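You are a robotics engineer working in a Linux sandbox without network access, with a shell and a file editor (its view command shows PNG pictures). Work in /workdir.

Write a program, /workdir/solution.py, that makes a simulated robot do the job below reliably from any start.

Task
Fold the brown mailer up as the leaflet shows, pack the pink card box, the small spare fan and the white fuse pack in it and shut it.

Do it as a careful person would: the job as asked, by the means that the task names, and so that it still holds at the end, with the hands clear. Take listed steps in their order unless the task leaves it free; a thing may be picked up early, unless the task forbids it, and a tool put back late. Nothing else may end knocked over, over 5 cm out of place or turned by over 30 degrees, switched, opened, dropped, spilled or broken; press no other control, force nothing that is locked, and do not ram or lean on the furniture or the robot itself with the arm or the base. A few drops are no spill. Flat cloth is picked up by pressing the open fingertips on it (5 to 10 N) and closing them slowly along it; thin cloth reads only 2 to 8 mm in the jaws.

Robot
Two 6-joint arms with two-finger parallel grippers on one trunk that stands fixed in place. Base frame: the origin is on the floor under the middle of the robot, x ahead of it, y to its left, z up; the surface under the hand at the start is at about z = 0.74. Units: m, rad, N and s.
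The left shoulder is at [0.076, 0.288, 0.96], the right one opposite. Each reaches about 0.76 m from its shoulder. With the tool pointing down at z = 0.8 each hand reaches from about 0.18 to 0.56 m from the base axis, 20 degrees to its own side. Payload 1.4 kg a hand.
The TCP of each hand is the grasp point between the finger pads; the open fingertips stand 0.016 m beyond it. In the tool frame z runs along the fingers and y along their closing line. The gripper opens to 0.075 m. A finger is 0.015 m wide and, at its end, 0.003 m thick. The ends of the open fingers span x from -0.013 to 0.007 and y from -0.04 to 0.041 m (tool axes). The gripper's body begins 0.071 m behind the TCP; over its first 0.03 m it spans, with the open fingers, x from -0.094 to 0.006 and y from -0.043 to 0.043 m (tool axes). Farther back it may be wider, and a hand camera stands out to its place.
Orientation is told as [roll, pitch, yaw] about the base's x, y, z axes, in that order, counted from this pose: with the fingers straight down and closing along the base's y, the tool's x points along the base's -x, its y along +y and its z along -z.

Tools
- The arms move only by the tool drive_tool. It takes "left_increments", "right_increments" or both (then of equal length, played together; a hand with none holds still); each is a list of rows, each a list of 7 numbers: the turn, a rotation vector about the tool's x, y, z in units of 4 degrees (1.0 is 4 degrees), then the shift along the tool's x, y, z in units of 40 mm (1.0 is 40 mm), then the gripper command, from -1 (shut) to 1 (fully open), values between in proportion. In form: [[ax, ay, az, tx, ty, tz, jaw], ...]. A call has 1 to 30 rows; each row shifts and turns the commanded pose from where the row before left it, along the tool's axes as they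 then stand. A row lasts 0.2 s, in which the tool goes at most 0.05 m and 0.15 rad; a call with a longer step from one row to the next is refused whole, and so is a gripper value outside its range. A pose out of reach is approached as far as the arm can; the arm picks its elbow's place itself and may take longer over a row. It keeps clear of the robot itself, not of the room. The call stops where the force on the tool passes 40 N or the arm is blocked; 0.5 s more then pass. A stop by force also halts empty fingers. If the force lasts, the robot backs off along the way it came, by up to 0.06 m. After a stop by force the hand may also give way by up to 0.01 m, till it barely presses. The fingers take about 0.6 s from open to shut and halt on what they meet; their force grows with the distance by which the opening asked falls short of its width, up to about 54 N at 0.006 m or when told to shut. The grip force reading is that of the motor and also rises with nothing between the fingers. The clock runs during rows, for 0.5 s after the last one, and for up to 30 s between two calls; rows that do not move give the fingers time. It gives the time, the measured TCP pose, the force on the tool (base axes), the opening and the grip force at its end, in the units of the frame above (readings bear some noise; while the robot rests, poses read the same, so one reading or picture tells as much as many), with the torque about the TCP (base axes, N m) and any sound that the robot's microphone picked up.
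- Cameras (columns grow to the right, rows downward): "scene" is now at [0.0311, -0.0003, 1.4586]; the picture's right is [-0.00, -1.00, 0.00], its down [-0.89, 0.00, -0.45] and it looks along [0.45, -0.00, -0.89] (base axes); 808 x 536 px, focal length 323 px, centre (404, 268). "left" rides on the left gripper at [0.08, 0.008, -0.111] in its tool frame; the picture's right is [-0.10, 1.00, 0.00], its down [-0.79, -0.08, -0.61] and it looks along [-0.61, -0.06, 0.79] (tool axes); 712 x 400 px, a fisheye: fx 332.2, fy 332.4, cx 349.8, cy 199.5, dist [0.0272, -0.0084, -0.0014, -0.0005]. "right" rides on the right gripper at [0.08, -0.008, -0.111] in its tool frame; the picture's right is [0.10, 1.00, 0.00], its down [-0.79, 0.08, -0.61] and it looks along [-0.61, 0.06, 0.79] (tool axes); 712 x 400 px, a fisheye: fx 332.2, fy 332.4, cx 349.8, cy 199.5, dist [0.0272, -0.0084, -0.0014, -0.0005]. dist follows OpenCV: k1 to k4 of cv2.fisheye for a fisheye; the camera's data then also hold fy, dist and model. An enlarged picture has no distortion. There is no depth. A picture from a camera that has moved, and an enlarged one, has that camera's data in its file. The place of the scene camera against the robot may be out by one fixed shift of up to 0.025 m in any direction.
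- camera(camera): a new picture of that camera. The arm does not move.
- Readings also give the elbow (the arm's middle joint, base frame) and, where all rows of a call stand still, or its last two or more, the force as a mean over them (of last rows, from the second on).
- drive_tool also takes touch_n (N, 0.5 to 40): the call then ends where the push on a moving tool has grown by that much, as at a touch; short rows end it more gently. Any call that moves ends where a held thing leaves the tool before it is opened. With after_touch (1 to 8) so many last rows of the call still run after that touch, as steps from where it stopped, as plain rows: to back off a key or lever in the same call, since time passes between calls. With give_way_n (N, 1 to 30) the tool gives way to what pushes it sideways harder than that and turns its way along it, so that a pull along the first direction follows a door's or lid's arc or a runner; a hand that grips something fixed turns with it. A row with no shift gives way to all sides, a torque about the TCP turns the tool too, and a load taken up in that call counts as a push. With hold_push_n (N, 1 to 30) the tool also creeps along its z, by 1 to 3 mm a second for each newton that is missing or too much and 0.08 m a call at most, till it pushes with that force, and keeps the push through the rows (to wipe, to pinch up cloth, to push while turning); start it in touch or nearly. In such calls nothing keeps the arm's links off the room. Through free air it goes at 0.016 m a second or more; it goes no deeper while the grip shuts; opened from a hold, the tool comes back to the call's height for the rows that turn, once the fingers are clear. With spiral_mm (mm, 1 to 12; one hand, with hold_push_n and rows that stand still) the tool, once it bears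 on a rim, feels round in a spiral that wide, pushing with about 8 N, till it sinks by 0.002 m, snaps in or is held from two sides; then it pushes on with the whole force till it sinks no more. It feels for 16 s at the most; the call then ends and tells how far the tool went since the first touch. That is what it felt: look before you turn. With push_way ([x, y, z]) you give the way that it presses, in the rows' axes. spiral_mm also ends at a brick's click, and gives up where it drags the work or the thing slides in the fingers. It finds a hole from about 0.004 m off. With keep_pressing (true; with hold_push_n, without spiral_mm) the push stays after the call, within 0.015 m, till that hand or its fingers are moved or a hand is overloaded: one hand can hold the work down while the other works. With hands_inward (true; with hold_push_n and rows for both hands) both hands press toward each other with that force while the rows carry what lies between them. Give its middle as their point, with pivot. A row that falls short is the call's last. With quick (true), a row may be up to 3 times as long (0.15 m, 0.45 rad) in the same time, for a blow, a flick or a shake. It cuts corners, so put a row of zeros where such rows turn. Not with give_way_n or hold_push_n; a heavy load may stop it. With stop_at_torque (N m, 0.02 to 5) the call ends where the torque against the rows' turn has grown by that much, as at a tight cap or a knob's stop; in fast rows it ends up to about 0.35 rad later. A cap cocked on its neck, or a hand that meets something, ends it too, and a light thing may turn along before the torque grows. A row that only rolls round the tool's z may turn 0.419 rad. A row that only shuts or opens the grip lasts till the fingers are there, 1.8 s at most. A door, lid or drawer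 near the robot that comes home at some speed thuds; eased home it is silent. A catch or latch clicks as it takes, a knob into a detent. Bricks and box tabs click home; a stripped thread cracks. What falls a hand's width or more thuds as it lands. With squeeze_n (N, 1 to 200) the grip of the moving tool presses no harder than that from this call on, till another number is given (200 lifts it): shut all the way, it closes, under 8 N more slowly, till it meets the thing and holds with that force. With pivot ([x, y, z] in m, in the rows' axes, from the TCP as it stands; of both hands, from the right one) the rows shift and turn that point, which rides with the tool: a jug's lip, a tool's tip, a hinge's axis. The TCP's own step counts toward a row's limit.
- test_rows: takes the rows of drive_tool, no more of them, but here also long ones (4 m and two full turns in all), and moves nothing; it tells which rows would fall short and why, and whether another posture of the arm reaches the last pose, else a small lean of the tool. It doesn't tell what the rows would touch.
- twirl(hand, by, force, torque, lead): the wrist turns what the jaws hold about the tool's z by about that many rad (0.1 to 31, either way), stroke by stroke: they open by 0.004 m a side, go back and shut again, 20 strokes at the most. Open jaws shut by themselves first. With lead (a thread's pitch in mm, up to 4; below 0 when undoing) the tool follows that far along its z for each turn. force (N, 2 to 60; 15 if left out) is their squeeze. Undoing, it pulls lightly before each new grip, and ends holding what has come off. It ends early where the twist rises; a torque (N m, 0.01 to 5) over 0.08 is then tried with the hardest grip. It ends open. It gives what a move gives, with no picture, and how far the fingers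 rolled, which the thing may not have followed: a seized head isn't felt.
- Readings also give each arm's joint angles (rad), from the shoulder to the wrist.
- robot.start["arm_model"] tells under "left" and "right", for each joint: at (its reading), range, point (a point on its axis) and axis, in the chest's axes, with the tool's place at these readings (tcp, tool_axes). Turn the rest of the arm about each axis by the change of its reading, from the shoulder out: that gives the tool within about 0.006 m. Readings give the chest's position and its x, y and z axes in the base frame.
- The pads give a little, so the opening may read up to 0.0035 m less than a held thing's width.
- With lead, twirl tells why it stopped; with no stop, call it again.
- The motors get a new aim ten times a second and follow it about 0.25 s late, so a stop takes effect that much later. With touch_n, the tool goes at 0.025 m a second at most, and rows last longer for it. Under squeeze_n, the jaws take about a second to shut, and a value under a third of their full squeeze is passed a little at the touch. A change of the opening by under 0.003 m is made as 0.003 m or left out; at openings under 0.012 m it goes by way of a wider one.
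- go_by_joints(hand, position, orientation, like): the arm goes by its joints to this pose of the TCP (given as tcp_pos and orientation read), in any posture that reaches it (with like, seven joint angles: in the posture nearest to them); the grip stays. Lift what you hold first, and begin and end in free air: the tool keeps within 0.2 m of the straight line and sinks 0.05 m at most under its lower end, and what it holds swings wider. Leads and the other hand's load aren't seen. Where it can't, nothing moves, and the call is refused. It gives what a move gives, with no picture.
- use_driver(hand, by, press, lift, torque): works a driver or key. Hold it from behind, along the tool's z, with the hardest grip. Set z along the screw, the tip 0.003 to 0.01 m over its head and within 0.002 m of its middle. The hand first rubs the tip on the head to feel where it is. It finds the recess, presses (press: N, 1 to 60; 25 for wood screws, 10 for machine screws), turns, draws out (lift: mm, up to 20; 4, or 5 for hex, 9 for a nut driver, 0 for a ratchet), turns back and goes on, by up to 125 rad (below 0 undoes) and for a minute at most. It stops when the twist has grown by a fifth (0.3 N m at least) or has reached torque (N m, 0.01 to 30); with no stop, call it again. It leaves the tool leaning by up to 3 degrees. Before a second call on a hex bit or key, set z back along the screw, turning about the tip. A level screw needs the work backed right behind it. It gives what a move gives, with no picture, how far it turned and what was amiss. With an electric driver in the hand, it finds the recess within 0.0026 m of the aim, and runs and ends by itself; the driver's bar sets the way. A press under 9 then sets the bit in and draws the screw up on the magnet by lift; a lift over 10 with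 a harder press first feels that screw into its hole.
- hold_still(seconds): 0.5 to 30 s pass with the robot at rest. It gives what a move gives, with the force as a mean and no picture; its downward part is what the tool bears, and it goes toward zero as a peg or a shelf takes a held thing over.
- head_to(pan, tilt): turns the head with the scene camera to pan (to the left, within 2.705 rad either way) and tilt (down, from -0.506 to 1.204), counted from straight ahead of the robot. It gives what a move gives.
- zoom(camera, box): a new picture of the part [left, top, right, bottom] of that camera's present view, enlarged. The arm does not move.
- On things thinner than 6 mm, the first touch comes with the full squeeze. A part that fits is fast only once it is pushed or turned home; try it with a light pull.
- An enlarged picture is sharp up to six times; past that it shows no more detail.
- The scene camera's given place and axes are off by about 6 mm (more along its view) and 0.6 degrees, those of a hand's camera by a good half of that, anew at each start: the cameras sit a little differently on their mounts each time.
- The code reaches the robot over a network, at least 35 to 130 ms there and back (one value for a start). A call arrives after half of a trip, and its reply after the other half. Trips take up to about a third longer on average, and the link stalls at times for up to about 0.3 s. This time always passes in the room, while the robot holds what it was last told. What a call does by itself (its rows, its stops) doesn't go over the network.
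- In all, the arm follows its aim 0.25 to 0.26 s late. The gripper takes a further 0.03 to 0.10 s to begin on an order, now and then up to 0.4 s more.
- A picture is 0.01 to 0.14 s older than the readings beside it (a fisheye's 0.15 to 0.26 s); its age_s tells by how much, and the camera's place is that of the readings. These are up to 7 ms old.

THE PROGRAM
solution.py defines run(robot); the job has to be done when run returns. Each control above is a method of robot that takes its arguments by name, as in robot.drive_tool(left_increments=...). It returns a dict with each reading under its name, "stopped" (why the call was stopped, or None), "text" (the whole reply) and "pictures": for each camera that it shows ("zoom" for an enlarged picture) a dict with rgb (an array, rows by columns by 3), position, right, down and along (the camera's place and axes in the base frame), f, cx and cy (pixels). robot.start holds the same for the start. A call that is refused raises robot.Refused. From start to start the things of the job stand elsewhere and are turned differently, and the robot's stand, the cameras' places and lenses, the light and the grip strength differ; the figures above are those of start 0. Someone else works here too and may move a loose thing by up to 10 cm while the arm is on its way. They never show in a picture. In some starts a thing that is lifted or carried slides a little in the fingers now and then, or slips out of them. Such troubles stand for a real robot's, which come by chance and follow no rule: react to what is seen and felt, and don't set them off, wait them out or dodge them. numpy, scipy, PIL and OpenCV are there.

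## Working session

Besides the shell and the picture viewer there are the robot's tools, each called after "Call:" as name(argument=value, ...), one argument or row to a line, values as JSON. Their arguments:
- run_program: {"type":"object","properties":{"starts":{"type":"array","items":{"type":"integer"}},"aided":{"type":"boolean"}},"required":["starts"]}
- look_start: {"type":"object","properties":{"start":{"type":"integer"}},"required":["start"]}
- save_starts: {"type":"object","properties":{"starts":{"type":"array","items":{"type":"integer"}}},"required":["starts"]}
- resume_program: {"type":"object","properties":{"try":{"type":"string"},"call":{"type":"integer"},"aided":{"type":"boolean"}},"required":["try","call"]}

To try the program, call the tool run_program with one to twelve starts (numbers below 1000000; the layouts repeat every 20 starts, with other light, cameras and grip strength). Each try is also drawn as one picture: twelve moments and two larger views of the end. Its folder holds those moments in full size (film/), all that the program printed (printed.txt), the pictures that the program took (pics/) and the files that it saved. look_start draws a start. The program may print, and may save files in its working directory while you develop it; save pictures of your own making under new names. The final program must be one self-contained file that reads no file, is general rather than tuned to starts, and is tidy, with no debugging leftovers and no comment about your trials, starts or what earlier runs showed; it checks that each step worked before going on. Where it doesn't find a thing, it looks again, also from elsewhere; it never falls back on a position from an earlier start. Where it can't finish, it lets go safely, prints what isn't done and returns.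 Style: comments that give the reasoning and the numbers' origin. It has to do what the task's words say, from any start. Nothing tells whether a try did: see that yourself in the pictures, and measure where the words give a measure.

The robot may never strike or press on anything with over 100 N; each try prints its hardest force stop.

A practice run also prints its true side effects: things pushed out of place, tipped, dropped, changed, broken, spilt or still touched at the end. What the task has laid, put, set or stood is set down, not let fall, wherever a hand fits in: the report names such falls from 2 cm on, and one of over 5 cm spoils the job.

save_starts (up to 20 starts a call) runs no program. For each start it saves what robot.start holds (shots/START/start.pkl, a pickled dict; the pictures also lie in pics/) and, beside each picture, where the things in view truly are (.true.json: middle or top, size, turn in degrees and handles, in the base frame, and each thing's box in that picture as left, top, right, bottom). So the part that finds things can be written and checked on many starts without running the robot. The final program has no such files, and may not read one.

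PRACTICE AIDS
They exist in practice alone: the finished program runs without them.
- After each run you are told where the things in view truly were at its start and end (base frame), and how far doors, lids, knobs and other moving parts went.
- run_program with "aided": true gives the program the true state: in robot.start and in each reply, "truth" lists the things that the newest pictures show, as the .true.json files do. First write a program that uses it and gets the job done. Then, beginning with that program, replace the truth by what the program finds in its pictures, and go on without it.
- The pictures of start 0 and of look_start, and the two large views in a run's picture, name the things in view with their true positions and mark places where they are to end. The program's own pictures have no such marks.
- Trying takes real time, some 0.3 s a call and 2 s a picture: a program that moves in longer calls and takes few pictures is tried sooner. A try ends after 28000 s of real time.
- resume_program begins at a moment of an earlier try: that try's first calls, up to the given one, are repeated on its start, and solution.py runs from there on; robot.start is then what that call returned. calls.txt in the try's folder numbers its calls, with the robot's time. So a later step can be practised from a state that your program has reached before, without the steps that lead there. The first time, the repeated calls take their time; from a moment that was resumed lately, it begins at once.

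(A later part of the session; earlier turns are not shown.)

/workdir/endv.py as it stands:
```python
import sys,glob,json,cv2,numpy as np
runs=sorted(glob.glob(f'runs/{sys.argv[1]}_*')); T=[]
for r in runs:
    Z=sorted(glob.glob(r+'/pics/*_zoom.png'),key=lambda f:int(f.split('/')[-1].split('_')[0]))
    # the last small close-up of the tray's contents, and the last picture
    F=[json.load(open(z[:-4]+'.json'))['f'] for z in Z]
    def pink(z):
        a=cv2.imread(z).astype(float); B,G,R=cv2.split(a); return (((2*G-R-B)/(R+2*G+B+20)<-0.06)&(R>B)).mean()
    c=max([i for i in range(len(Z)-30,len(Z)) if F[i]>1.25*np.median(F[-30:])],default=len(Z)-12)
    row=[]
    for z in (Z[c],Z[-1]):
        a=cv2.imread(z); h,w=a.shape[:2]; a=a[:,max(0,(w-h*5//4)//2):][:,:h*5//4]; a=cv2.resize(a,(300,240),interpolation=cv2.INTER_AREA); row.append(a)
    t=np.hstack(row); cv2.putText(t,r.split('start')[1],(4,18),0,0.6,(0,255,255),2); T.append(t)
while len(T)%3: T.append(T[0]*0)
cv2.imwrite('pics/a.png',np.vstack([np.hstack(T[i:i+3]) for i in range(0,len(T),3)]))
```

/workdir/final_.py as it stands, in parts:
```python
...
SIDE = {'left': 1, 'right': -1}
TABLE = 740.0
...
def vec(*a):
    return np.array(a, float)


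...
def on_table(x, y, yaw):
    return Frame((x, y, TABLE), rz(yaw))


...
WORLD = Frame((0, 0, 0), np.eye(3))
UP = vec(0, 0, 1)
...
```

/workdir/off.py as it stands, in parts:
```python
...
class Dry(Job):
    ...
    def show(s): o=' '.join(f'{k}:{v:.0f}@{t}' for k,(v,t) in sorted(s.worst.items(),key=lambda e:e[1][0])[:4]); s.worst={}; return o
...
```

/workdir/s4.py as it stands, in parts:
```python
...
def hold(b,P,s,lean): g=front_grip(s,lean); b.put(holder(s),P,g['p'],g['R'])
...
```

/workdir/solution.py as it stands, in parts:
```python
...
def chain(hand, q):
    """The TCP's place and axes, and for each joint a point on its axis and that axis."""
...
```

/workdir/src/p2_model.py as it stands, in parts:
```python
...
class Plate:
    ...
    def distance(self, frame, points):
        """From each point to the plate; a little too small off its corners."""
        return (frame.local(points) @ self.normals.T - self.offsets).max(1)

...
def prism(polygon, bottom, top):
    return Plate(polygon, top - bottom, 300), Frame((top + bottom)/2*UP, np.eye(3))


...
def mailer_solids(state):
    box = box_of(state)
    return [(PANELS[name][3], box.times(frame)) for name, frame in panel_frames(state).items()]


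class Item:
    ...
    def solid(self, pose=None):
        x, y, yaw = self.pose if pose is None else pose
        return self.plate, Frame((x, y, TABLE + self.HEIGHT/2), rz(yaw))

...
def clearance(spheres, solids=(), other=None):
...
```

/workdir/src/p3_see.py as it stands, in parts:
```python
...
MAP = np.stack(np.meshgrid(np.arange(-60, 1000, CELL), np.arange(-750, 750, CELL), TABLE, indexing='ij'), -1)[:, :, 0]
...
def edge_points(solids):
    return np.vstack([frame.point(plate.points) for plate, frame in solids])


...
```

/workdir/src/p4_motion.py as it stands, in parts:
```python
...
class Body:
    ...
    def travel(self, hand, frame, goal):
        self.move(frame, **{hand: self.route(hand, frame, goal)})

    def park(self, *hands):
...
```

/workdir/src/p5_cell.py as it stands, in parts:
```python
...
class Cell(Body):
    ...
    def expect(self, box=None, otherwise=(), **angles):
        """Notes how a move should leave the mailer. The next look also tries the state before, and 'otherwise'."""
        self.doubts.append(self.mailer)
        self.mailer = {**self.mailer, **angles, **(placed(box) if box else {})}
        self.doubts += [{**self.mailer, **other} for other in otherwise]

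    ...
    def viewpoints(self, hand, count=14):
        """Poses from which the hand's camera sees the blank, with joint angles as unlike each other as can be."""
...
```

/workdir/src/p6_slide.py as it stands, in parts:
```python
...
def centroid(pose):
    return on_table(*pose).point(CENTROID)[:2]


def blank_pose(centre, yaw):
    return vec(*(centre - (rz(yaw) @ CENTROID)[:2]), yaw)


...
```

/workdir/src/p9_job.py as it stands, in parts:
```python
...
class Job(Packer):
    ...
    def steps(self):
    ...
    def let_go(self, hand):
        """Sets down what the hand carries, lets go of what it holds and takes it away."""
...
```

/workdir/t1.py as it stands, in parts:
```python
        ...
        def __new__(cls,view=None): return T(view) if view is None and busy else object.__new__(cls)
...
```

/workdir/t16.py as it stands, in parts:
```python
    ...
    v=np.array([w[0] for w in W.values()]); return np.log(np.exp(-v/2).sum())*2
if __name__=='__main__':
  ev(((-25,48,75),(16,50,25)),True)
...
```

```bash
cd /workdir; cat > t17.py <<'E'
from off import *
import off
RealTable=Table
def table(e,yc,lx,ly,tilt):
    t=RealTable.__new__(RealTable); t.edge=e; t.ends=dict(left=597+yc,right=597-yc)
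    foot=np.array([(lx+max(tilt,0),ly),(lx+max(-tilt,0),ly+420)]); far=np.array((31,0))+(foot-(31,0))*1.6
    t.leaflet=prism(np.vstack([foot,far]),TABLE,1100)
    t.bare=((MAP[...,0]>e)&(MAP[...,0]<e+700)&(MAP[...,1]<597+yc)&(MAP[...,1]>-597+yc)&(t.leaflet[0].distance(t.leaflet[1],(MAP+5*UP).reshape(-1,3)).reshape(MAP.shape[:2])>0)).astype('u1'); return t
def sample(n):
    r=np.random.default_rng(n)
    e=r.choice([250,300,350,400],p=[.25,.35,.3,.1]); yc=r.choice([-120,-72,-20,30,80],p=[.15,.2,.4,.17,.08])
    yaw=r.normal(-90,22) if r.random()<.6 else r.uniform(-180,180)
    tab=(e,yc,e+r.uniform(390,480),yc+r.uniform(-316,-142),r.uniform(-70,70)); t=table(*tab)
    for k in range(100000):
        p=blank_pose((e+r.uniform(95,240),yc+np.clip(r.normal(0,75),-180,180)),yaw); m=dict(zip(('x','y','yaw'),p)); S=mailer_solids(m); pts=edge_points(S)
        if p[0]>565 or pts[:,0].min()<max(e-125,175) or clearance(np.c_[pts,np.zeros(len(pts))],[t.leaflet])<15: continue
        for _ in range(30):
            I=[vec(e+r.uniform(*x),yc+r.uniform(*y),r.uniform(-180,180)) for x,y in (((45,350),(-415,-170)),((50,255),(160,375)),((55,330),(-380,-130)))]
            if all(np.linalg.norm(pts[:,:2]-i[:2],axis=1).min()>R+12 and clearance(np.array([[*i[:2],TABLE,R]]),S)>-5 and np.hypot(i[0]-60,abs(i[1])-300)<630 and clearance(np.array([[*i[:2],TABLE+5,R]]),[t.leaflet])>20 for i,R in zip(I,(42,35,32))) and np.linalg.norm((I[0]-I[2])[:2])>90: return tab,m,I
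class Noisy(Dry):
    def stroke(s,paths,poses):
        Dry.stroke(s,paths,poses); a,b=poses[0],poses[-1]; spin=b[2]-a[2]; d=centroid(b)-centroid(a); n=np.hypot(np.linalg.norm(d),2.3*spin); rng=s.rng
        e=min(1,n/100); s.expect(on_table(*blank_pose(centroid(a)+d*rng.uniform(.92,1)+rng.normal(0,2+3*e,2)+(4*e,0),a[2]+spin*rng.uniform(.85,1)+rng.normal(0,.7+e)))); s.strokes+=1; return []
    def calibrate(s):
        s.park()
        for hand in SIDE:
            for goal in s.viewpoints(hand): s.travel(hand,WORLD,goal)
            s.park(hand)
def make(n):
    tab,m,I=sample(n); c=Noisy(0); c.rng=np.random.default_rng(n); c.strokes=0; c.table=table(*tab); c.mailer=m
    for it,p in zip(c.items,I): it.pose=p
    def T(view):
        t=table(*tab)
        for p,f in mailer_solids(c.mailer)+[i.solid() for i in c.items if i.pose is not None]:
            t.bare[p.distance(f,(MAP+1.4*UP).reshape(-1,3)).reshape(MAP.shape[:2])<0]=0
        return t
    off.fit_item=lambda v,i,p:p; off.Table=T
    return c,tab,m,I
def go(n,verbose=False):
    LOG=[]; off.say=(lambda *a:print(*a) if ' lag' not in a[0] else 0) if verbose else lambda *a:LOG.append(a)
    c,tab,m,I=make(n); t=time.time(); bad=[]; res='ok'
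    for name,step in c.steps():
        for k in range(7):
            try: step(); break
            except Trouble as e:
                bad.append(f'{name}: {e} '+str([f.name for f in traceback.extract_tb(e.__traceback__)][-3:]))
                if verbose: print(bad[-1])
                if c.carried: c.carried[0].pose=None if c.carried[0].pose is None else c.carried[0].pose; res='FAIL carried'; break
                for hand in sorted(SIDE,key=lambda hand: bool(c.hold) and c.hold.hand==hand):
                    try: c.let_go(hand)
                    except Trouble: pass
        else: res='FAIL'
        if res!='ok': break
    print(n,res,tab[:2],np.round(list(m.values())),'strokes',c.strokes,round(time.time()-t),c.show(),dict.fromkeys(bad).keys() if bad else '',[np.round(i) for i in I] if bad else '',flush=True)
if __name__=='__main__':
    if len(sys.argv)==2: go(int(sys.argv[1]),True)
    else:
        for n in range(*map(int,sys.argv[1:])):
            try: go(n)
            except Exception: print(n,'CRASH',traceback.format_exc()[-400:],flush=True)
E
export OMP_NUM_THREADS=1 OPENBLAS_NUM_THREADS=1; (nohup python3 t17.py 100 200 2 > o1.txt 2>&1 &); (nohup python3 t17.py 101 200 2 > o2.txt 2>&1 &); sleep 560; cat o1.txt o2.txt | sed 's/np.int64//g' | cut -c1-420
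```

```text
100 ok ((350), (-20)) [518.  23. -78.] strokes 1 42 ql:8@slid qr:12@carried hands:24@roll 160 stand:25@tuck 124  
102 CRASH dge']); s.quiet=True; s.worst={}; s.tag=''
                                                                          ~~~~~~~~~~^^^^^^^^^^^^^^^^^^^
  File "/workdir/off.py", line 27, in fake_table
    t=Table.__new__(Table); t.edge=edge; t.ends=dict(left=left,right=right); t.leaflet=block((edge+leaflet,1200),(-200,200),(TABLE,1100))
TypeError: function.__new__(X): X is not a type object (function)

104 CRASH dge']); s.quiet=True; s.worst={}; s.tag=''
                                                                          ~~~~~~~~~~^^^^^^^^^^^^^^^^^^^
  File "/workdir/off.py", line 27, in fake_table
    t=Table.__new__(Table); t.edge=edge; t.ends=dict(left=left,right=right); t.leaflet=block((edge+leaflet,1200),(-200,200),(TABLE,1100))
TypeError: function.__new__(X): X is not a type object (function)

106 CRASH dge']); s.quiet=True; s.worst={}; s.tag=''
                                                                          ~~~~~~~~~~^^^^^^^^^^^^^^^^^^^
  File "/workdir/off.py", line 27, in fake_table
    t=Table.__new__(Table); t.edge=edge; t.ends=dict(left=left,right=right); t.leaflet=block((edge+leaflet,1200),(-200,200),(TABLE,1100))
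TypeError: function.__new__(X): X is not a type object (function)

108 CRASH dge']); s.quiet=True; s.worst={}; s.tag=''
                                                                          ~~~~~~~~~~^^^^^^^^^^^^^^^^^^^
  File "/workdir/off.py", line 27, in fake_table
    t=Table.__new__(Table); t.edge=edge; t.ends=dict(left=left,right=right); t.leaflet=block((edge+leaflet,1200),(-200,200),(TABLE,1100))
TypeError: function.__new__(X): X is not a type object (function)

110 CRASH dge']); s.quiet=True; s.worst={}; s.tag=''
                                                                          ~~~~~~~~~~^^^^^^^^^^^^^^^^^^^
  File "/workdir/off.py", line 27, in fake_table
    t=Table.__new__(Table); t.edge=edge; t.ends=dict(left=left,right=right); t.leaflet=block((edge+leaflet,1200),(-200,200),(TABLE,1100))
TypeError: function.__new__(X): X is not a type object (function)

112 CRASH dge']); s.quiet=True; s.worst={}; s.tag=''
                                                                          ~~~~~~~~~~^^^^^^^^^^^^^^^^^^^
  File "/workdir/off.py", line 27, in fake_table
    t=Table.__new__(Table); t.edge=edge; t.ends=dict(left=left,right=right); t.leaflet=block((edge+leaflet,1200),(-200,200),(TABLE,1100))
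TypeError: function.__new__(X): X is not a type object (function)

114 CRASH dge']); s.quiet=True; s.worst={}; s.tag=''
                                                                          ~~~~~~~~~~^^^^^^^^^^^^^^^^^^^
  File "/workdir/off.py", line 27, in fake_table
    t=Table.__new__(Table); t.edge=edge; t.ends=dict(left=left,right=right); t.leaflet=block((edge+leaflet,1200),(-200,200),(TABLE,1100))
TypeError: function.__new__(X): X is not a type object (function)

116 CRASH dge']); s.quiet=True; s.worst={}; s.tag=''
                                                                          ~~~~~~~~~~^^^^^^^^^^^^^^^^^^^
  File "/workdir/off.py", line 27, in fake_table
    t=Table.__new__(Table); t.edge=edge; t.ends=dict(left=left,right=right); t.leaflet=block((edge+leaflet,1200),(-200,200),(TABLE,1100))
TypeError: function.__new__(X): X is not a type object (function)

118 CRASH dge']); s.quiet=True; s.worst={}; s.tag=''
                                                                          ~~~~~~~~~~^^^^^^^^^^^^^^^^^^^
  File "/workdir/off.py", line 27, in fake_table
    t=Table.__new__(Table); t.edge=edge; t.ends=dict(left=left,right=right); t.leaflet=block((edge+leaflet,1200),(-200,200),(TABLE,1100))
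TypeError: function.__new__(X): X is not a type object (function)

120 CRASH dge']); s.quiet=True; s.worst={}; s.tag=''
                                                                          ~~~~~~~~~~^^^^^^^^^^^^^^^^^^^
  File "/workdir/off.py", line 27, in fake_table
    t=Table.__new__(Table); t.edge=edge; t.ends=dict(left=left,right=right); t.leaflet=block((edge+leaflet,1200),(-200,200),(TABLE,1100))
TypeError: function.__new__(X): X is not a type object (function)

122 CRASH dge']); s.quiet=True; s.worst={}; s.tag=''
                                                                          ~~~~~~~~~~^^^^^^^^^^^^^^^^^^^
  File "/workdir/off.py", line 27, in fake_table
    t=Table.__new__(Table); t.edge=edge; t.ends=dict(left=left,right=right); t.leaflet=block((edge+leaflet,1200),(-200,200),(TABLE,1100))
TypeError: function.__new__(X): X is not a type object (function)

124 CRASH dge']); s.quiet=True; s.worst={}; s.tag=''
                                                                          ~~~~~~~~~~^^^^^^^^^^^^^^^^^^^
  File "/workdir/off.py", line 27, in fake_table
    t=Table.__new__(Table); t.edge=edge; t.ends=dict(left=left,right=right); t.leaflet=block((edge+leaflet,1200),(-200,200),(TABLE,1100))
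TypeError: function.__new__(X): X is not a type object (function)

126 CRASH dge']); s.quiet=True; s.worst={}; s.tag=''
                                                                          ~~~~~~~~~~^^^^^^^^^^^^^^^^^^^
  File "/workdir/off.py", line 27, in fake_table
    t=Table.__new__(Table); t.edge=edge; t.ends=dict(left=left,right=right); t.leaflet=block((edge+leaflet,1200),(-200,200),(TABLE,1100))
TypeError: function.__new__(X): X is not a type object (function)

128 CRASH dge']); s.quiet=True; s.worst={}; s.tag=''
                                                                          ~~~~~~~~~~^^^^^^^^^^^^^^^^^^^
  File "/workdir/off.py", line 27, in fake_table
    t=Table.__new__(Table); t.edge=edge; t.ends=dict(left=left,right=right); t.leaflet=block((edge+leaflet,1200),(-200,200),(TABLE,1100))
TypeError: function.__new__(X): X is not a type object (function)

130 CRASH dge']); s.quiet=True; s.worst={}; s.tag=''
                                                                          ~~~~~~~~~~^^^^^^^^^^^^^^^^^^^
  File "/workdir/off.py", line 27, in fake_table
    t=Table.__new__(Table); t.edge=edge; t.ends=dict(left=left,right=right); t.leaflet=block((edge+leaflet,1200),(-200,200),(TABLE,1100))
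TypeError: function.__new__(X): X is not a type object (function)

132 CRASH dge']); s.quiet=True; s.worst={}; s.tag=''
                                                                          ~~~~~~~~~~^^^^^^^^^^^^^^^^^^^
  File "/workdir/off.py", line 27, in fake_table
    t=Table.__new__(Table); t.edge=edge; t.ends=dict(left=left,right=right); t.leaflet=block((edge+leaflet,1200),(-200,200),(TABLE,1100))
TypeError: function.__new__(X): X is not a type object (function)

134 CRASH dge']); s.quiet=True; s.worst={}; s.tag=''
                                                                          ~~~~~~~~~~^^^^^^^^^^^^^^^^^^^
  File "/workdir/off.py", line 27, in fake_table
    t=Table.__new__(Table); t.edge=edge; t.ends=dict(left=left,right=right); t.leaflet=block((edge+leaflet,1200),(-200,200),(TABLE,1100))
TypeError: function.__new__(X): X is not a type object (function)

136 CRASH dge']); s.quiet=True; s.worst={}; s.tag=''
                                                                          ~~~~~~~~~~^^^^^^^^^^^^^^^^^^^
  File "/workdir/off.py", line 27, in fake_table
    t=Table.__new__(Table); t.edge=edge; t.ends=dict(left=left,right=right); t.leaflet=block((edge+leaflet,1200),(-200,200),(TABLE,1100))
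TypeError: function.__new__(X): X is not a type object (function)

138 CRASH dge']); s.quiet=True; s.worst={}; s.tag=''
                                                                          ~~~~~~~~~~^^^^^^^^^^^^^^^^^^^
  File "/workdir/off.py", line 27, in fake_table
    t=Table.__new__(Table); t.edge=edge; t.ends=dict(left=left,right=right); t.leaflet=block((edge+leaflet,1200),(-200,200),(TABLE,1100))
TypeError: function.__new__(X): X is not a type object (function)

140 CRASH dge']); s.quiet=True; s.worst={}; s.tag=''
                                                                          ~~~~~~~~~~^^^^^^^^^^^^^^^^^^^
  File "/workdir/off.py", line 27, in fake_table
    t=Table.__new__(Table); t.edge=edge; t.ends=dict(left=left,right=right); t.leaflet=block((edge+leaflet,1200),(-200,200),(TABLE,1100))
TypeError: function.__new__(X): X is not a type object (function)

142 CRASH dge']); s.quiet=True; s.worst={}; s.tag=''
                                                                          ~~~~~~~~~~^^^^^^^^^^^^^^^^^^^
  File "/workdir/off.py", line 27, in fake_table
    t=Table.__new__(Table); t.edge=edge; t.ends=dict(left=left,right=right); t.leaflet=block((edge+leaflet,1200),(-200,200),(TABLE,1100))
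TypeError: function.__new__(X): X is not a type object (function)

144 CRASH dge']); s.quiet=True; s.worst={}; s.tag=''
                                                                          ~~~~~~~~~~^^^^^^^^^^^^^^^^^^^
  File "/workdir/off.py", line 27, in fake_table
    t=Table.__new__(Table); t.edge=edge; t.ends=dict(left=left,right=right); t.leaflet=block((edge+leaflet,1200),(-200,200),(TABLE,1100))
TypeError: function.__new__(X): X is not a type object (function)

146 CRASH dge']); s.quiet=True; s.worst={}; s.tag=''
                                                                          ~~~~~~~~~~^^^^^^^^^^^^^^^^^^^
  File "/workdir/off.py", line 27, in fake_table
    t=Table.__new__(Table); t.edge=edge; t.ends=dict(left=left,right=right); t.leaflet=block((edge+leaflet,1200),(-200,200),(TABLE,1100))
TypeError: function.__new__(X): X is not a type object (function)

148 CRASH dge']); s.quiet=True; s.worst={}; s.tag=''
                                                                          ~~~~~~~~~~^^^^^^^^^^^^^^^^^^^
  File "/workdir/off.py", line 27, in fake_table
    t=Table.__new__(Table); t.edge=edge; t.ends=dict(left=left,right=right); t.leaflet=block((edge+leaflet,1200),(-200,200),(TABLE,1100))
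TypeError: function.__new__(X): X is not a type object (function)

150 CRASH dge']); s.quiet=True; s.worst={}; s.tag=''
                                                                          ~~~~~~~~~~^^^^^^^^^^^^^^^^^^^
  File "/workdir/off.py", line 27, in fake_table
    t=Table.__new__(Table); t.edge=edge; t.ends=dict(left=left,right=right); t.leaflet=block((edge+leaflet,1200),(-200,200),(TABLE,1100))
TypeError: function.__new__(X): X is not a type object (function)

152 CRASH dge']); s.quiet=True; s.worst={}; s.tag=''
                                                                          ~~~~~~~~~~^^^^^^^^^^^^^^^^^^^
  File "/workdir/off.py", line 27, in fake_table
    t=Table.__new__(Table); t.edge=edge; t.ends=dict(left=left,right=right); t.leaflet=block((edge+leaflet,1200),(-200,200),(TABLE,1100))
TypeError: function.__new__(X): X is not a type object (function)

154 CRASH dge']); s.quiet=True; s.worst={}; s.tag=''
                                                                          ~~~~~~~~~~^^^^^^^^^^^^^^^^^^^
  File "/workdir/off.py", line 27, in fake_table
    t=Table.__new__(Table); t.edge=edge; t.ends=dict(left=left,right=right); t.leaflet=block((edge+leaflet,1200),(-200,200),(TABLE,1100))
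TypeError: function.__new__(X): X is not a type object (function)

156 CRASH dge']); s.quiet=True; s.worst={}; s.tag=''
                                                                          ~~~~~~~~~~^^^^^^^^^^^^^^^^^^^
  File "/workdir/off.py", line 27, in fake_table
    t=Table.__new__(Table); t.edge=edge; t.ends=dict(left=left,right=right); t.leaflet=block((edge+leaflet,1200),(-200,200),(TABLE,1100))
TypeError: function.__new__(X): X is not a type object (function)

158 CRASH dge']); s.quiet=True; s.worst={}; s.tag=''
                                                                          ~~~~~~~~~~^^^^^^^^^^^^^^^^^^^
  File "/workdir/off.py", line 27, in fake_table
    t=Table.__new__(Table); t.edge=edge; t.ends=dict(left=left,right=right); t.leaflet=block((edge+leaflet,1200),(-200,200),(TABLE,1100))
TypeError: function.__new__(X): X is not a type object (function)

160 CRASH dge']); s.quiet=True; s.worst={}; s.tag=''
                                                                          ~~~~~~~~~~^^^^^^^^^^^^^^^^^^^
  File "/workdir/off.py", line 27, in fake_table
    t=Table.__new__(Table); t.edge=edge; t.ends=dict(left=left,right=right); t.leaflet=block((edge+leaflet,1200),(-200,200),(TABLE,1100))
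TypeError: function.__new__(X): X is not a type object (function)

162 CRASH dge']); s.quiet=True; s.worst={}; s.tag=''
                                                                          ~~~~~~~~~~^^^^^^^^^^^^^^^^^^^
  File "/workdir/off.py", line 27, in fake_table
    t=Table.__new__(Table); t.edge=edge; t.ends=dict(left=left,right=right); t.leaflet=block((edge+leaflet,1200),(-200,200),(TABLE,1100))
TypeError: function.__new__(X): X is not a type object (function)

164 CRASH dge']); s.quiet=True; s.worst={}; s.tag=''
                                                                          ~~~~~~~~~~^^^^^^^^^^^^^^^^^^^
  File "/workdir/off.py", line 27, in fake_table
    t=Table.__new__(Table); t.edge=edge; t.ends=dict(left=left,right=right); t.leaflet=block((edge+leaflet,1200),(-200,200),(TABLE,1100))
TypeError: function.__new__(X): X is not a type object (function)

166 CRASH dge']); s.quiet=True; s.worst={}; s.tag=''
                                                                          ~~~~~~~~~~^^^^^^^^^^^^^^^^^^^
  File "/workdir/off.py", line 27, in fake_table
    t=Table.__new__(Table); t.edge=edge; t.ends=dict(left=left,right=right); t.leaflet=block((edge+leaflet,1200),(-200,200),(TABLE,1100))
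TypeError: function.__new__(X): X is not a type object (function)

168 CRASH dge']); s.quiet=True; s.worst={}; s.tag=''
                                                                          ~~~~~~~~~~^^^^^^^^^^^^^^^^^^^
  File "/workdir/off.py", line 27, in fake_table
    t=Table.__new__(Table); t.edge=edge; t.ends=dict(left=left,right=right); t.leaflet=block((edge+leaflet,1200),(-200,200),(TABLE,1100))
TypeError: function.__new__(X): X is not a type object (function)

170 CRASH dge']); s.quiet=True; s.worst={}; s.tag=''
                                                                          ~~~~~~~~~~^^^^^^^^^^^^^^^^^^^
  File "/workdir/off.py", line 27, in fake_table
    t=Table.__new__(Table); t.edge=edge; t.ends=dict(left=left,right=right); t.leaflet=block((edge+leaflet,1200),(-200,200),(TABLE,1100))
TypeError: function.__new__(X): X is not a type object (function)

172 CRASH dge']); s.quiet=True; s.worst={}; s.tag=''
                                                                          ~~~~~~~~~~^^^^^^^^^^^^^^^^^^^
  File "/workdir/off.py", line 27, in fake_table
    t=Table.__new__(Table); t.edge=edge; t.ends=dict(left=left,right=right); t.leaflet=block((edge+leaflet,1200),(-200,200),(TABLE,1100))
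TypeError: function.__new__(X): X is not a type object (function)

174 CRASH dge']); s.quiet=True; s.worst={}; s.tag=''
                                                                          ~~~~~~~~~~^^^^^^^^^^^^^^^^^^^
< truncated lines 220-372 >
...=right); t.leaflet=block((edge+leaflet,1200),(-200,200),(TABLE,1100))
TypeError: function.__new__(X): X is not a type object (function)

129 CRASH dge']); s.quiet=True; s.worst={}; s.tag=''
                                                                          ~~~~~~~~~~^^^^^^^^^^^^^^^^^^^
  File "/workdir/off.py", line 27, in fake_table
    t=Table.__new__(Table); t.edge=edge; t.ends=dict(left=left,right=right); t.leaflet=block((edge+leaflet,1200),(-200,200),(TABLE,1100))
TypeError: function.__new__(X): X is not a type object (function)

131 CRASH dge']); s.quiet=True; s.worst={}; s.tag=''
                                                                          ~~~~~~~~~~^^^^^^^^^^^^^^^^^^^
  File "/workdir/off.py", line 27, in fake_table
    t=Table.__new__(Table); t.edge=edge; t.ends=dict(left=left,right=right); t.leaflet=block((edge+leaflet,1200),(-200,200),(TABLE,1100))
TypeError: function.__new__(X): X is not a type object (function)

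133 CRASH dge']); s.quiet=True; s.worst={}; s.tag=''
                                                                          ~~~~~~~~~~^^^^^^^^^^^^^^^^^^^
  File "/workdir/off.py", line 27, in fake_table
    t=Table.__new__(Table); t.edge=edge; t.ends=dict(left=left,right=right); t.leaflet=block((edge+leaflet,1200),(-200,200),(TABLE,1100))
TypeError: function.__new__(X): X is not a type object (function)

135 CRASH dge']); s.quiet=True; s.worst={}; s.tag=''
                                                                          ~~~~~~~~~~^^^^^^^^^^^^^^^^^^^
  File "/workdir/off.py", line 27, in fake_table
    t=Table.__new__(Table); t.edge=edge; t.ends=dict(left=left,right=right); t.leaflet=block((edge+leaflet,1200),(-200,200),(TABLE,1100))
TypeError: function.__new__(X): X is not a type object (function)

137 CRASH dge']); s.quiet=True; s.worst={}; s.tag=''
                                                                          ~~~~~~~~~~^^^^^^^^^^^^^^^^^^^
  File "/workdir/off.py", line 27, in fake_table
    t=Table.__new__(Table); t.edge=edge; t.ends=dict(left=left,right=right); t.leaflet=block((edge+leaflet,1200),(-200,200),(TABLE,1100))
TypeError: function.__new__(X): X is not a type object (function)

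139 CRASH dge']); s.quiet=True; s.worst={}; s.tag=''
                                                                          ~~~~~~~~~~^^^^^^^^^^^^^^^^^^^
  File "/workdir/off.py", line 27, in fake_table
    t=Table.__new__(Table); t.edge=edge; t.ends=dict(left=left,right=right); t.leaflet=block((edge+leaflet,1200),(-200,200),(TABLE,1100))
TypeError: function.__new__(X): X is not a type object (function)

141 CRASH dge']); s.quiet=True; s.worst={}; s.tag=''
                                                                          ~~~~~~~~~~^^^^^^^^^^^^^^^^^^^
  File "/workdir/off.py", line 27, in fake_table
    t=Table.__new__(Table); t.edge=edge; t.ends=dict(left=left,right=right); t.leaflet=block((edge+leaflet,1200),(-200,200),(TABLE,1100))
TypeError: function.__new__(X): X is not a type object (function)

143 CRASH dge']); s.quiet=True; s.worst={}; s.tag=''
                                                                          ~~~~~~~~~~^^^^^^^^^^^^^^^^^^^
  File "/workdir/off.py", line 27, in fake_table
    t=Table.__new__(Table); t.edge=edge; t.ends=dict(left=left,right=right); t.leaflet=block((edge+leaflet,1200),(-200,200),(TABLE,1100))
TypeError: function.__new__(X): X is not a type object (function)

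145 CRASH dge']); s.quiet=True; s.worst={}; s.tag=''
                                                                          ~~~~~~~~~~^^^^^^^^^^^^^^^^^^^
  File "/workdir/off.py", line 27, in fake_table
    t=Table.__new__(Table); t.edge=edge; t.ends=dict(left=left,right=right); t.leaflet=block((edge+leaflet,1200),(-200,200),(TABLE,1100))
TypeError: function.__new__(X): X is not a type object (function)

147 CRASH dge']); s.quiet=True; s.worst={}; s.tag=''
                                                                          ~~~~~~~~~~^^^^^^^^^^^^^^^^^^^
  File "/workdir/off.py", line 27, in fake_table
    t=Table.__new__(Table); t.edge=edge; t.ends=dict(left=left,right=right); t.leaflet=block((edge+leaflet,1200),(-200,200),(TABLE,1100))
TypeError: function.__new__(X): X is not a type object (function)

149 CRASH dge']); s.quiet=True; s.worst={}; s.tag=''
                                                                          ~~~~~~~~~~^^^^^^^^^^^^^^^^^^^
  File "/workdir/off.py", line 27, in fake_table
    t=Table.__new__(Table); t.edge=edge; t.ends=dict(left=left,right=right); t.leaflet=block((edge+leaflet,1200),(-200,200),(TABLE,1100))
TypeError: function.__new__(X): X is not a type object (function)

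151 CRASH dge']); s.quiet=True; s.worst={}; s.tag=''
                                                                          ~~~~~~~~~~^^^^^^^^^^^^^^^^^^^
  File "/workdir/off.py", line 27, in fake_table
    t=Table.__new__(Table); t.edge=edge; t.ends=dict(left=left,right=right); t.leaflet=block((edge+leaflet,1200),(-200,200),(TABLE,1100))
TypeError: function.__new__(X): X is not a type object (function)

153 CRASH dge']); s.quiet=True; s.worst={}; s.tag=''
                                                                          ~~~~~~~~~~^^^^^^^^^^^^^^^^^^^
  File "/workdir/off.py", line 27, in fake_table
    t=Table.__new__(Table); t.edge=edge; t.ends=dict(left=left,right=right); t.leaflet=block((edge+leaflet,1200),(-200,200),(TABLE,1100))
TypeError: function.__new__(X): X is not a type object (function)

155 CRASH dge']); s.quiet=True; s.worst={}; s.tag=''
                                                                          ~~~~~~~~~~^^^^^^^^^^^^^^^^^^^
  File "/workdir/off.py", line 27, in fake_table
    t=Table.__new__(Table); t.edge=edge; t.ends=dict(left=left,right=right); t.leaflet=block((edge+leaflet,1200),(-200,200),(TABLE,1100))
TypeError: function.__new__(X): X is not a type object (function)

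157 CRASH dge']); s.quiet=True; s.worst={}; s.tag=''
                                                                          ~~~~~~~~~~^^^^^^^^^^^^^^^^^^^
  File "/workdir/off.py", line 27, in fake_table
    t=Table.__new__(Table); t.edge=edge; t.ends=dict(left=left,right=right); t.leaflet=block((edge+leaflet,1200),(-200,200),(TABLE,1100))
TypeError: function.__new__(X): X is not a type object (function)

159 CRASH dge']); s.quiet=True; s.worst={}; s.tag=''
                                                                          ~~~~~~~~~~^^^^^^^^^^^^^^^^^^^
  File "/workdir/off.py", line 27, in fake_table
    t=Table.__new__(Table); t.edge=edge; t.ends=dict(left=left,right=right); t.leaflet=block((edge+leaflet,1200),(-200,200),(TABLE,1100))
TypeError: function.__new__(X): X is not a type object (function)

161 CRASH dge']); s.quiet=True; s.worst={}; s.tag=''
                                                                          ~~~~~~~~~~^^^^^^^^^^^^^^^^^^^
  File "/workdir/off.py", line 27, in fake_table
    t=Table.__new__(Table); t.edge=edge; t.ends=dict(left=left,right=right); t.leaflet=block((edge+leaflet,1200),(-200,200),(TABLE,1100))
TypeError: function.__new__(X): X is not a type object (function)

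163 CRASH dge']); s.quiet=True; s.worst={}; s.tag=''
                                                                          ~~~~~~~~~~^^^^^^^^^^^^^^^^^^^
  File "/workdir/off.py", line 27, in fake_table
    t=Table.__new__(Table); t.edge=edge; t.ends=dict(left=left,right=right); t.leaflet=block((edge+leaflet,1200),(-200,200),(TABLE,1100))
TypeError: function.__new__(X): X is not a type object (function)

165 CRASH dge']); s.quiet=True; s.worst={}; s.tag=''
                                                                          ~~~~~~~~~~^^^^^^^^^^^^^^^^^^^
  File "/workdir/off.py", line 27, in fake_table
    t=Table.__new__(Table); t.edge=edge; t.ends=dict(left=left,right=right); t.leaflet=block((edge+leaflet,1200),(-200,200),(TABLE,1100))
TypeError: function.__new__(X): X is not a type object (function)

167 CRASH dge']); s.quiet=True; s.worst={}; s.tag=''
                                                                          ~~~~~~~~~~^^^^^^^^^^^^^^^^^^^
  File "/workdir/off.py", line 27, in fake_table
    t=Table.__new__(Table); t.edge=edge; t.ends=dict(left=left,right=right); t.leaflet=block((edge+leaflet,1200),(-200,200),(TABLE,1100))
TypeError: function.__new__(X): X is not a type object (function)

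169 CRASH dge']); s.quiet=True; s.worst={}; s.tag=''
                                                                          ~~~~~~~~~~^^^^^^^^^^^^^^^^^^^
  File "/workdir/off.py", line 27, in fake_table
    t=Table.__new__(Table); t.edge=edge; t.ends=dict(left=left,right=right); t.leaflet=block((edge+leaflet,1200),(-200,200),(TABLE,1100))
TypeError: function.__new__(X): X is not a type object (function)

171 CRASH dge']); s.quiet=True; s.worst={}; s.tag=''
                                                                          ~~~~~~~~~~^^^^^^^^^^^^^^^^^^^
  File "/workdir/off.py", line 27, in fake_table
    t=Table.__new__(Table); t.edge=edge; t.ends=dict(left=left,right=right); t.leaflet=block((edge+leaflet,1200),(-200,200),(TABLE,1100))
TypeError: function.__new__(X): X is not a type object (function)

173 CRASH dge']); s.quiet=True; s.worst={}; s.tag=''
                                                                          ~~~~~~~~~~^^^^^^^^^^^^^^^^^^^
  File "/workdir/off.py", line 27, in fake_table
    t=Table.__new__(Table); t.edge=edge; t.ends=dict(left=left,right=right); t.leaflet=block((edge+leaflet,1200),(-200,200),(TABLE,1100))
TypeError: function.__new__(X): X is not a type object (function)

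175 CRASH dge']); s.quiet=True; s.worst={}; s.tag=''
                                                                          ~~~~~~~~~~^^^^^^^^^^^^^^^^^^^
  File "/workdir/off.py", line 27, in fake_table
    t=Table.__new__(Table); t.edge=edge; t.ends=dict(left=left,right=right); t.leaflet=block((edge+leaflet,1200),(-200,200),(TABLE,1100))
TypeError: function.__new__(X): X is not a type object (function)

177 CRASH dge']); s.quiet=True; s.worst={}; s.tag=''
                                                                          ~~~~~~~~~~^^^^^^^^^^^^^^^^^^^
  File "/workdir/off.py", line 27, in fake_table
    t=Table.__new__(Table); t.edge=edge; t.ends=dict(left=left,right=right); t.leaflet=block((edge+leaflet,1200),(-200,200),(TABLE,1100))
TypeError: function.__new__(X): X is not a type object (function)

179 CRASH dge']); s.quiet=True; s.worst={}; s.tag=''
                                                                          ~~~~~~~~~~^^^^^^^^^^^^^^^^^^^
  File "/workdir/off.py", line 27, in fake_table
    t=Table.__new__(Table); t.edge=edge; t.ends=dict(left=left,right=right); t.leaflet=block((edge+leaflet,1200),(-200,200),(TABLE,1100))
TypeError: function.__new__(X): X is not a type object (function)

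181 CRASH dge']); s.quiet=True; s.worst={}; s.tag=''
                                                                          ~~~~~~~~~~^^^^^^^^^^^^^^^^^^^
  File "/workdir/off.py", line 27, in fake_table
    t=Table.__new__(Table); t.edge=edge; t.ends=dict(left=left,right=right); t.leaflet=block((edge+leaflet,1200),(-200,200),(TABLE,1100))
TypeError: function.__new__(X): X is not a type object (function)

183 CRASH dge']); s.quiet=True; s.worst={}; s.tag=''
                                                                          ~~~~~~~~~~^^^^^^^^^^^^^^^^^^^
  File "/workdir/off.py", line 27, in fake_table
    t=Table.__new__(Table); t.edge=edge; t.ends=dict(left=left,right=right); t.leaflet=block((edge+leaflet,1200),(-200,200),(TABLE,1100))
TypeError: function.__new__(X): X is not a type object (function)

185 CRASH dge']); s.quiet=True; s.worst={}; s.tag=''
                                                                          ~~~~~~~~~~^^^^^^^^^^^^^^^^^^^
  File "/workdir/off.py", line 27, in fake_table
    t=Table.__new__(Table); t.edge=edge; t.ends=dict(left=left,right=right); t.leaflet=block((edge+leaflet,1200),(-200,200),(TABLE,1100))
TypeError: function.__new__(X): X is not a type object (function)

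187 CRASH dge']); s.quiet=True; s.worst={}; s.tag=''
                                                                          ~~~~~~~~~~^^^^^^^^^^^^^^^^^^^
  File "/workdir/off.py", line 27, in fake_table
    t=Table.__new__(Table); t.edge=edge; t.ends=dict(left=left,right=right); t.leaflet=block((edge+leaflet,1200),(-200,200),(TABLE,1100))
TypeError: function.__new__(X): X is not a type object (function)

189 CRASH dge']); s.quiet=True; s.worst={}; s.tag=''
                                                                          ~~~~~~~~~~^^^^^^^^^^^^^^^^^^^
  File "/workdir/off.py", line 27, in fake_table
    t=Table.__new__(Table); t.edge=edge; t.ends=dict(left=left,right=right); t.leaflet=block((edge+leaflet,1200),(-200,200),(TABLE,1100))
TypeError: function.__new__(X): X is not a type object (function)

191 CRASH dge']); s.quiet=True; s.worst={}; s.tag=''
                                                                          ~~~~~~~~~~^^^^^^^^^^^^^^^^^^^
  File "/workdir/off.py", line 27, in fake_table
    t=Table.__new__(Table); t.edge=edge; t.ends=dict(left=left,right=right); t.leaflet=block((edge+leaflet,1200),(-200,200),(TABLE,1100))
TypeError: function.__new__(X): X is not a type object (function)

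193 CRASH dge']); s.quiet=True; s.worst={}; s.tag=''
                                                                          ~~~~~~~~~~^^^^^^^^^^^^^^^^^^^
  File "/workdir/off.py", line 27, in fake_table
    t=Table.__new__(Table); t.edge=edge; t.ends=dict(left=left,right=right); t.leaflet=block((edge+leaflet,1200),(-200,200),(TABLE,1100))
TypeError: function.__new__(X): X is not a type object (function)

195 CRASH dge']); s.quiet=True; s.worst={}; s.tag=''
                                                                          ~~~~~~~~~~^^^^^^^^^^^^^^^^^^^
  File "/workdir/off.py", line 27, in fake_table
    t=Table.__new__(Table); t.edge=edge; t.ends=dict(left=left,right=right); t.leaflet=block((edge+leaflet,1200),(-200,200),(TABLE,1100))
TypeError: function.__new__(X): X is not a type object (function)

197 CRASH dge']); s.quiet=True; s.worst={}; s.tag=''
                                                                          ~~~~~~~~~~^^^^^^^^^^^^^^^^^^^
  File "/workdir/off.py", line 27, in fake_table
    t=Table.__new__(Table); t.edge=edge; t.ends=dict(left=left,right=right); t.leaflet=block((edge+leaflet,1200),(-200,200),(TABLE,1100))
TypeError: function.__new__(X): X is not a type object (function)

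199 CRASH dge']); s.quiet=True; s.worst={}; s.tag=''
                                                                          ~~~~~~~~~~^^^^^^^^^^^^^^^^^^^
  File "/workdir/off.py", line 27, in fake_table
    t=Table.__new__(Table); t.edge=edge; t.ends=dict(left=left,right=right); t.leaflet=block((edge+leaflet,1200),(-200,200),(TABLE,1100))
TypeError: function.__new__(X): X is not a type object (function)
```

```bash
cd /workdir; sed -i 's/^    tab,m,I=sample(n); c=Noisy(0)/    off.Table=RealTable; tab,m,I=sample(n); c=Noisy(0)/; s/traceback.format_exc()\[-400:\]/traceback.format_exc()[-150:].replace("\\n"," ")/' t17.py
export OMP_NUM_THREADS=1 OPENBLAS_NUM_THREADS=1; (nohup python3 t17.py 100 200 2 > o1.txt 2>&1 &); (nohup python3 t17.py 101 200 2 > o2.txt 2>&1 &); sleep 150; cat o1.txt o2.txt | sed 's/np.int64//g' | cut -c1-300 | head -12
```

```text
100 ok ((350), (-20)) [518.  23. -78.] strokes 1 42 ql:8@slid qr:12@carried hands:24@roll 160 stand:25@tuck 124  
102 ok ((250), (-20)) [ 367. -138.  -73.] strokes 2 48 qr:9@slid stand:12@carried ql:13@grip black hands:24@roll 160  
104 ok ((350), (-20)) [445. -42. -90.] strokes 0 42 qr:12@carried ql:13@grip black hands:24@roll 160 stand:25@tuck 124  
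101 ok ((400), (-20)) [ 560. -135.   33.] strokes 5 76 ql:8@slid qr:12@carried hands:24@roll 160 stand:25@tuck 124  
103 ok ((300), (-72)) [ 400.  -31. -116.] strokes 1 43 qr:9@slid ql:13@grip black hands:24@roll 160 stand:25@tuck 124  
```

```bash
cd /workdir; cmp solution.py old/final_101.py && echo same; cat o1.txt o2.txt | grep -c ' ok '; cat o1.txt o2.txt | grep -e FAIL -e CRASH | cut -c1-300 | head; wc -l o1.txt o2.txt solution.py; pgrep -af t17
```

```text
same
5
     3 o1.txt
     2 o2.txt
  2075 solution.py
  2080 total
```

```bash
cd /workdir; cat t17.py | head -80; cat o1.txt o2.txt | cut -c1-200
```

```text
from off import *
import off
RealTable=Table
def table(e,yc,lx,ly,tilt):
    t=RealTable.__new__(RealTable); t.edge=e; t.ends=dict(left=597+yc,right=597-yc)
    foot=np.array([(lx+max(tilt,0),ly),(lx+max(-tilt,0),ly+420)]); far=np.array((31,0))+(foot-(31,0))*1.6
    t.leaflet=prism(np.vstack([foot,far]),TABLE,1100)
    t.bare=((MAP[...,0]>e)&(MAP[...,0]<e+700)&(MAP[...,1]<597+yc)&(MAP[...,1]>-597+yc)&(t.leaflet[0].distance(t.leaflet[1],(MAP+5*UP).reshape(-1,3)).reshape(MAP.shape[:2])>0)).astype('u1'); return t
def sample(n):
    r=np.random.default_rng(n)
    e=r.choice([250,300,350,400],p=[.25,.35,.3,.1]); yc=r.choice([-120,-72,-20,30,80],p=[.15,.2,.4,.17,.08])
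    yaw=r.normal(-90,22) if r.random()<.6 else r.uniform(-180,180)
    tab=(e,yc,e+r.uniform(390,480),yc+r.uniform(-316,-142),r.uniform(-70,70)); t=table(*tab)
    for k in range(100000):
        p=blank_pose((e+r.uniform(95,240),yc+np.clip(r.normal(0,75),-180,180)),yaw); m=dict(zip(('x','y','yaw'),p)); S=mailer_solids(m); pts=edge_points(S)
        if p[0]>565 or pts[:,0].min()<max(e-125,175) or clearance(np.c_[pts,np.zeros(len(pts))],[t.leaflet])<15: continue
        for _ in range(30):
            I=[vec(e+r.uniform(*x),yc+r.uniform(*y),r.uniform(-180,180)) for x,y in (((45,350),(-415,-170)),((50,255),(160,375)),((55,330),(-380,-130)))]
            if all(np.linalg.norm(pts[:,:2]-i[:2],axis=1).min()>R+12 and clearance(np.array([[*i[:2],TABLE,R]]),S)>-5 and np.hypot(i[0]-60,abs(i[1])-300)<630 and clearance(np.array([[*i[:2],TABLE+5,R]]),[t.leaflet])>20 for i,R in zip(I,(42,35,32))) and np.linalg.norm((I[0]-I[2])[:2])>90: return tab,m,I
class Noisy(Dry):
    def stroke(s,paths,poses):
        Dry.stroke(s,paths,poses); a,b=poses[0],poses[-1]; spin=b[2]-a[2]; d=centroid(b)-centroid(a); n=np.hypot(np.linalg.norm(d),2.3*spin); rng=s.rng
        e=min(1,n/100); s.expect(on_table(*blank_pose(centroid(a)+d*rng.uniform(.92,1)+rng.normal(0,2+3*e,2)+(4*e,0),a[2]+spin*rng.uniform(.85,1)+rng.normal(0,.7+e)))); s.strokes+=1; return []
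    def calibrate(s):
        s.park()
        for hand in SIDE:
            for goal in s.viewpoints(hand): s.travel(hand,WORLD,goal)
            s.park(hand)
def make(n):
    off.Table=RealTable; tab,m,I=sample(n); c=Noisy(0); c.rng=np.random.default_rng(n); c.strokes=0; c.table=table(*tab); c.mailer=m
    for it,p in zip(c.items,I): it.pose=p
    def T(view):
        t=table(*tab)
        for p,f in mailer_solids(c.mailer)+[i.solid() for i in c.items if i.pose is not None]:
            t.bare[p.distance(f,(MAP+1.4*UP).reshape(-1,3)).reshape(MAP.shape[:2])<0]=0
        return t
    off.fit_item=lambda v,i,p:p; off.Table=T
    return c,tab,m,I
def go(n,verbose=False):
    LOG=[]; off.say=(lambda *a:print(*a) if ' lag' not in a[0] else 0) if verbose else lambda *a:LOG.append(a)
    c,tab,m,I=make(n); t=time.time(); bad=[]; res='ok'
    for name,step in c.steps():
        for k in range(7):
            try: step(); break
            except Trouble as e:
                bad.append(f'{name}: {e} '+str([f.name for f in traceback.extract_tb(e.__traceback__)][-3:]))
                if verbose: print(bad[-1])
                if c.carried: c.carried[0].pose=None if c.carried[0].pose is None else c.carried[0].pose; res='FAIL carried'; break
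                for hand in sorted(SIDE,key=lambda hand: bool(c.hold) and c.hold.hand==hand):
                    try: c.let_go(hand)
                    except Trouble: pass
        else: res='FAIL'
        if res!='ok': break
    print(n,res,tab[:2],np.round(list(m.values())),'strokes',c.strokes,round(time.time()-t),c.show(),dict.fromkeys(bad).keys() if bad else '',[np.round(i) for i in I] if bad else '',flush=True)
if __name__=='__main__':
    if len(sys.argv)==2: go(int(sys.argv[1]),True)
    else:
        for n in range(*map(int,sys.argv[1:])):
            try: go(n)
            except Exception: print(n,'CRASH',traceback.format_exc()[-150:].replace("\n"," "),flush=True)
100 ok (np.int64(350), np.int64(-20)) [518.  23. -78.] strokes 1 42 ql:8@slid qr:12@carried hands:24@roll 160 stand:25@tuck 124  
102 ok (np.int64(250), np.int64(-20)) [ 367. -138.  -73.] strokes 2 48 qr:9@slid stand:12@carried ql:13@grip black hands:24@roll 160  
104 ok (np.int64(350), np.int64(-20)) [445. -42. -90.] strokes 0 42 qr:12@carried ql:13@grip black hands:24@roll 160 stand:25@tuck 124  
101 ok (np.int64(400), np.int64(-20)) [ 560. -135.   33.] strokes 5 76 ql:8@slid qr:12@carried hands:24@roll 160 stand:25@tuck 124  
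103 ok (np.int64(300), np.int64(-72)) [ 400.  -31. -116.] strokes 1 43 qr:9@slid ql:13@grip black hands:24@roll 160 stand:25@tuck 124  
```

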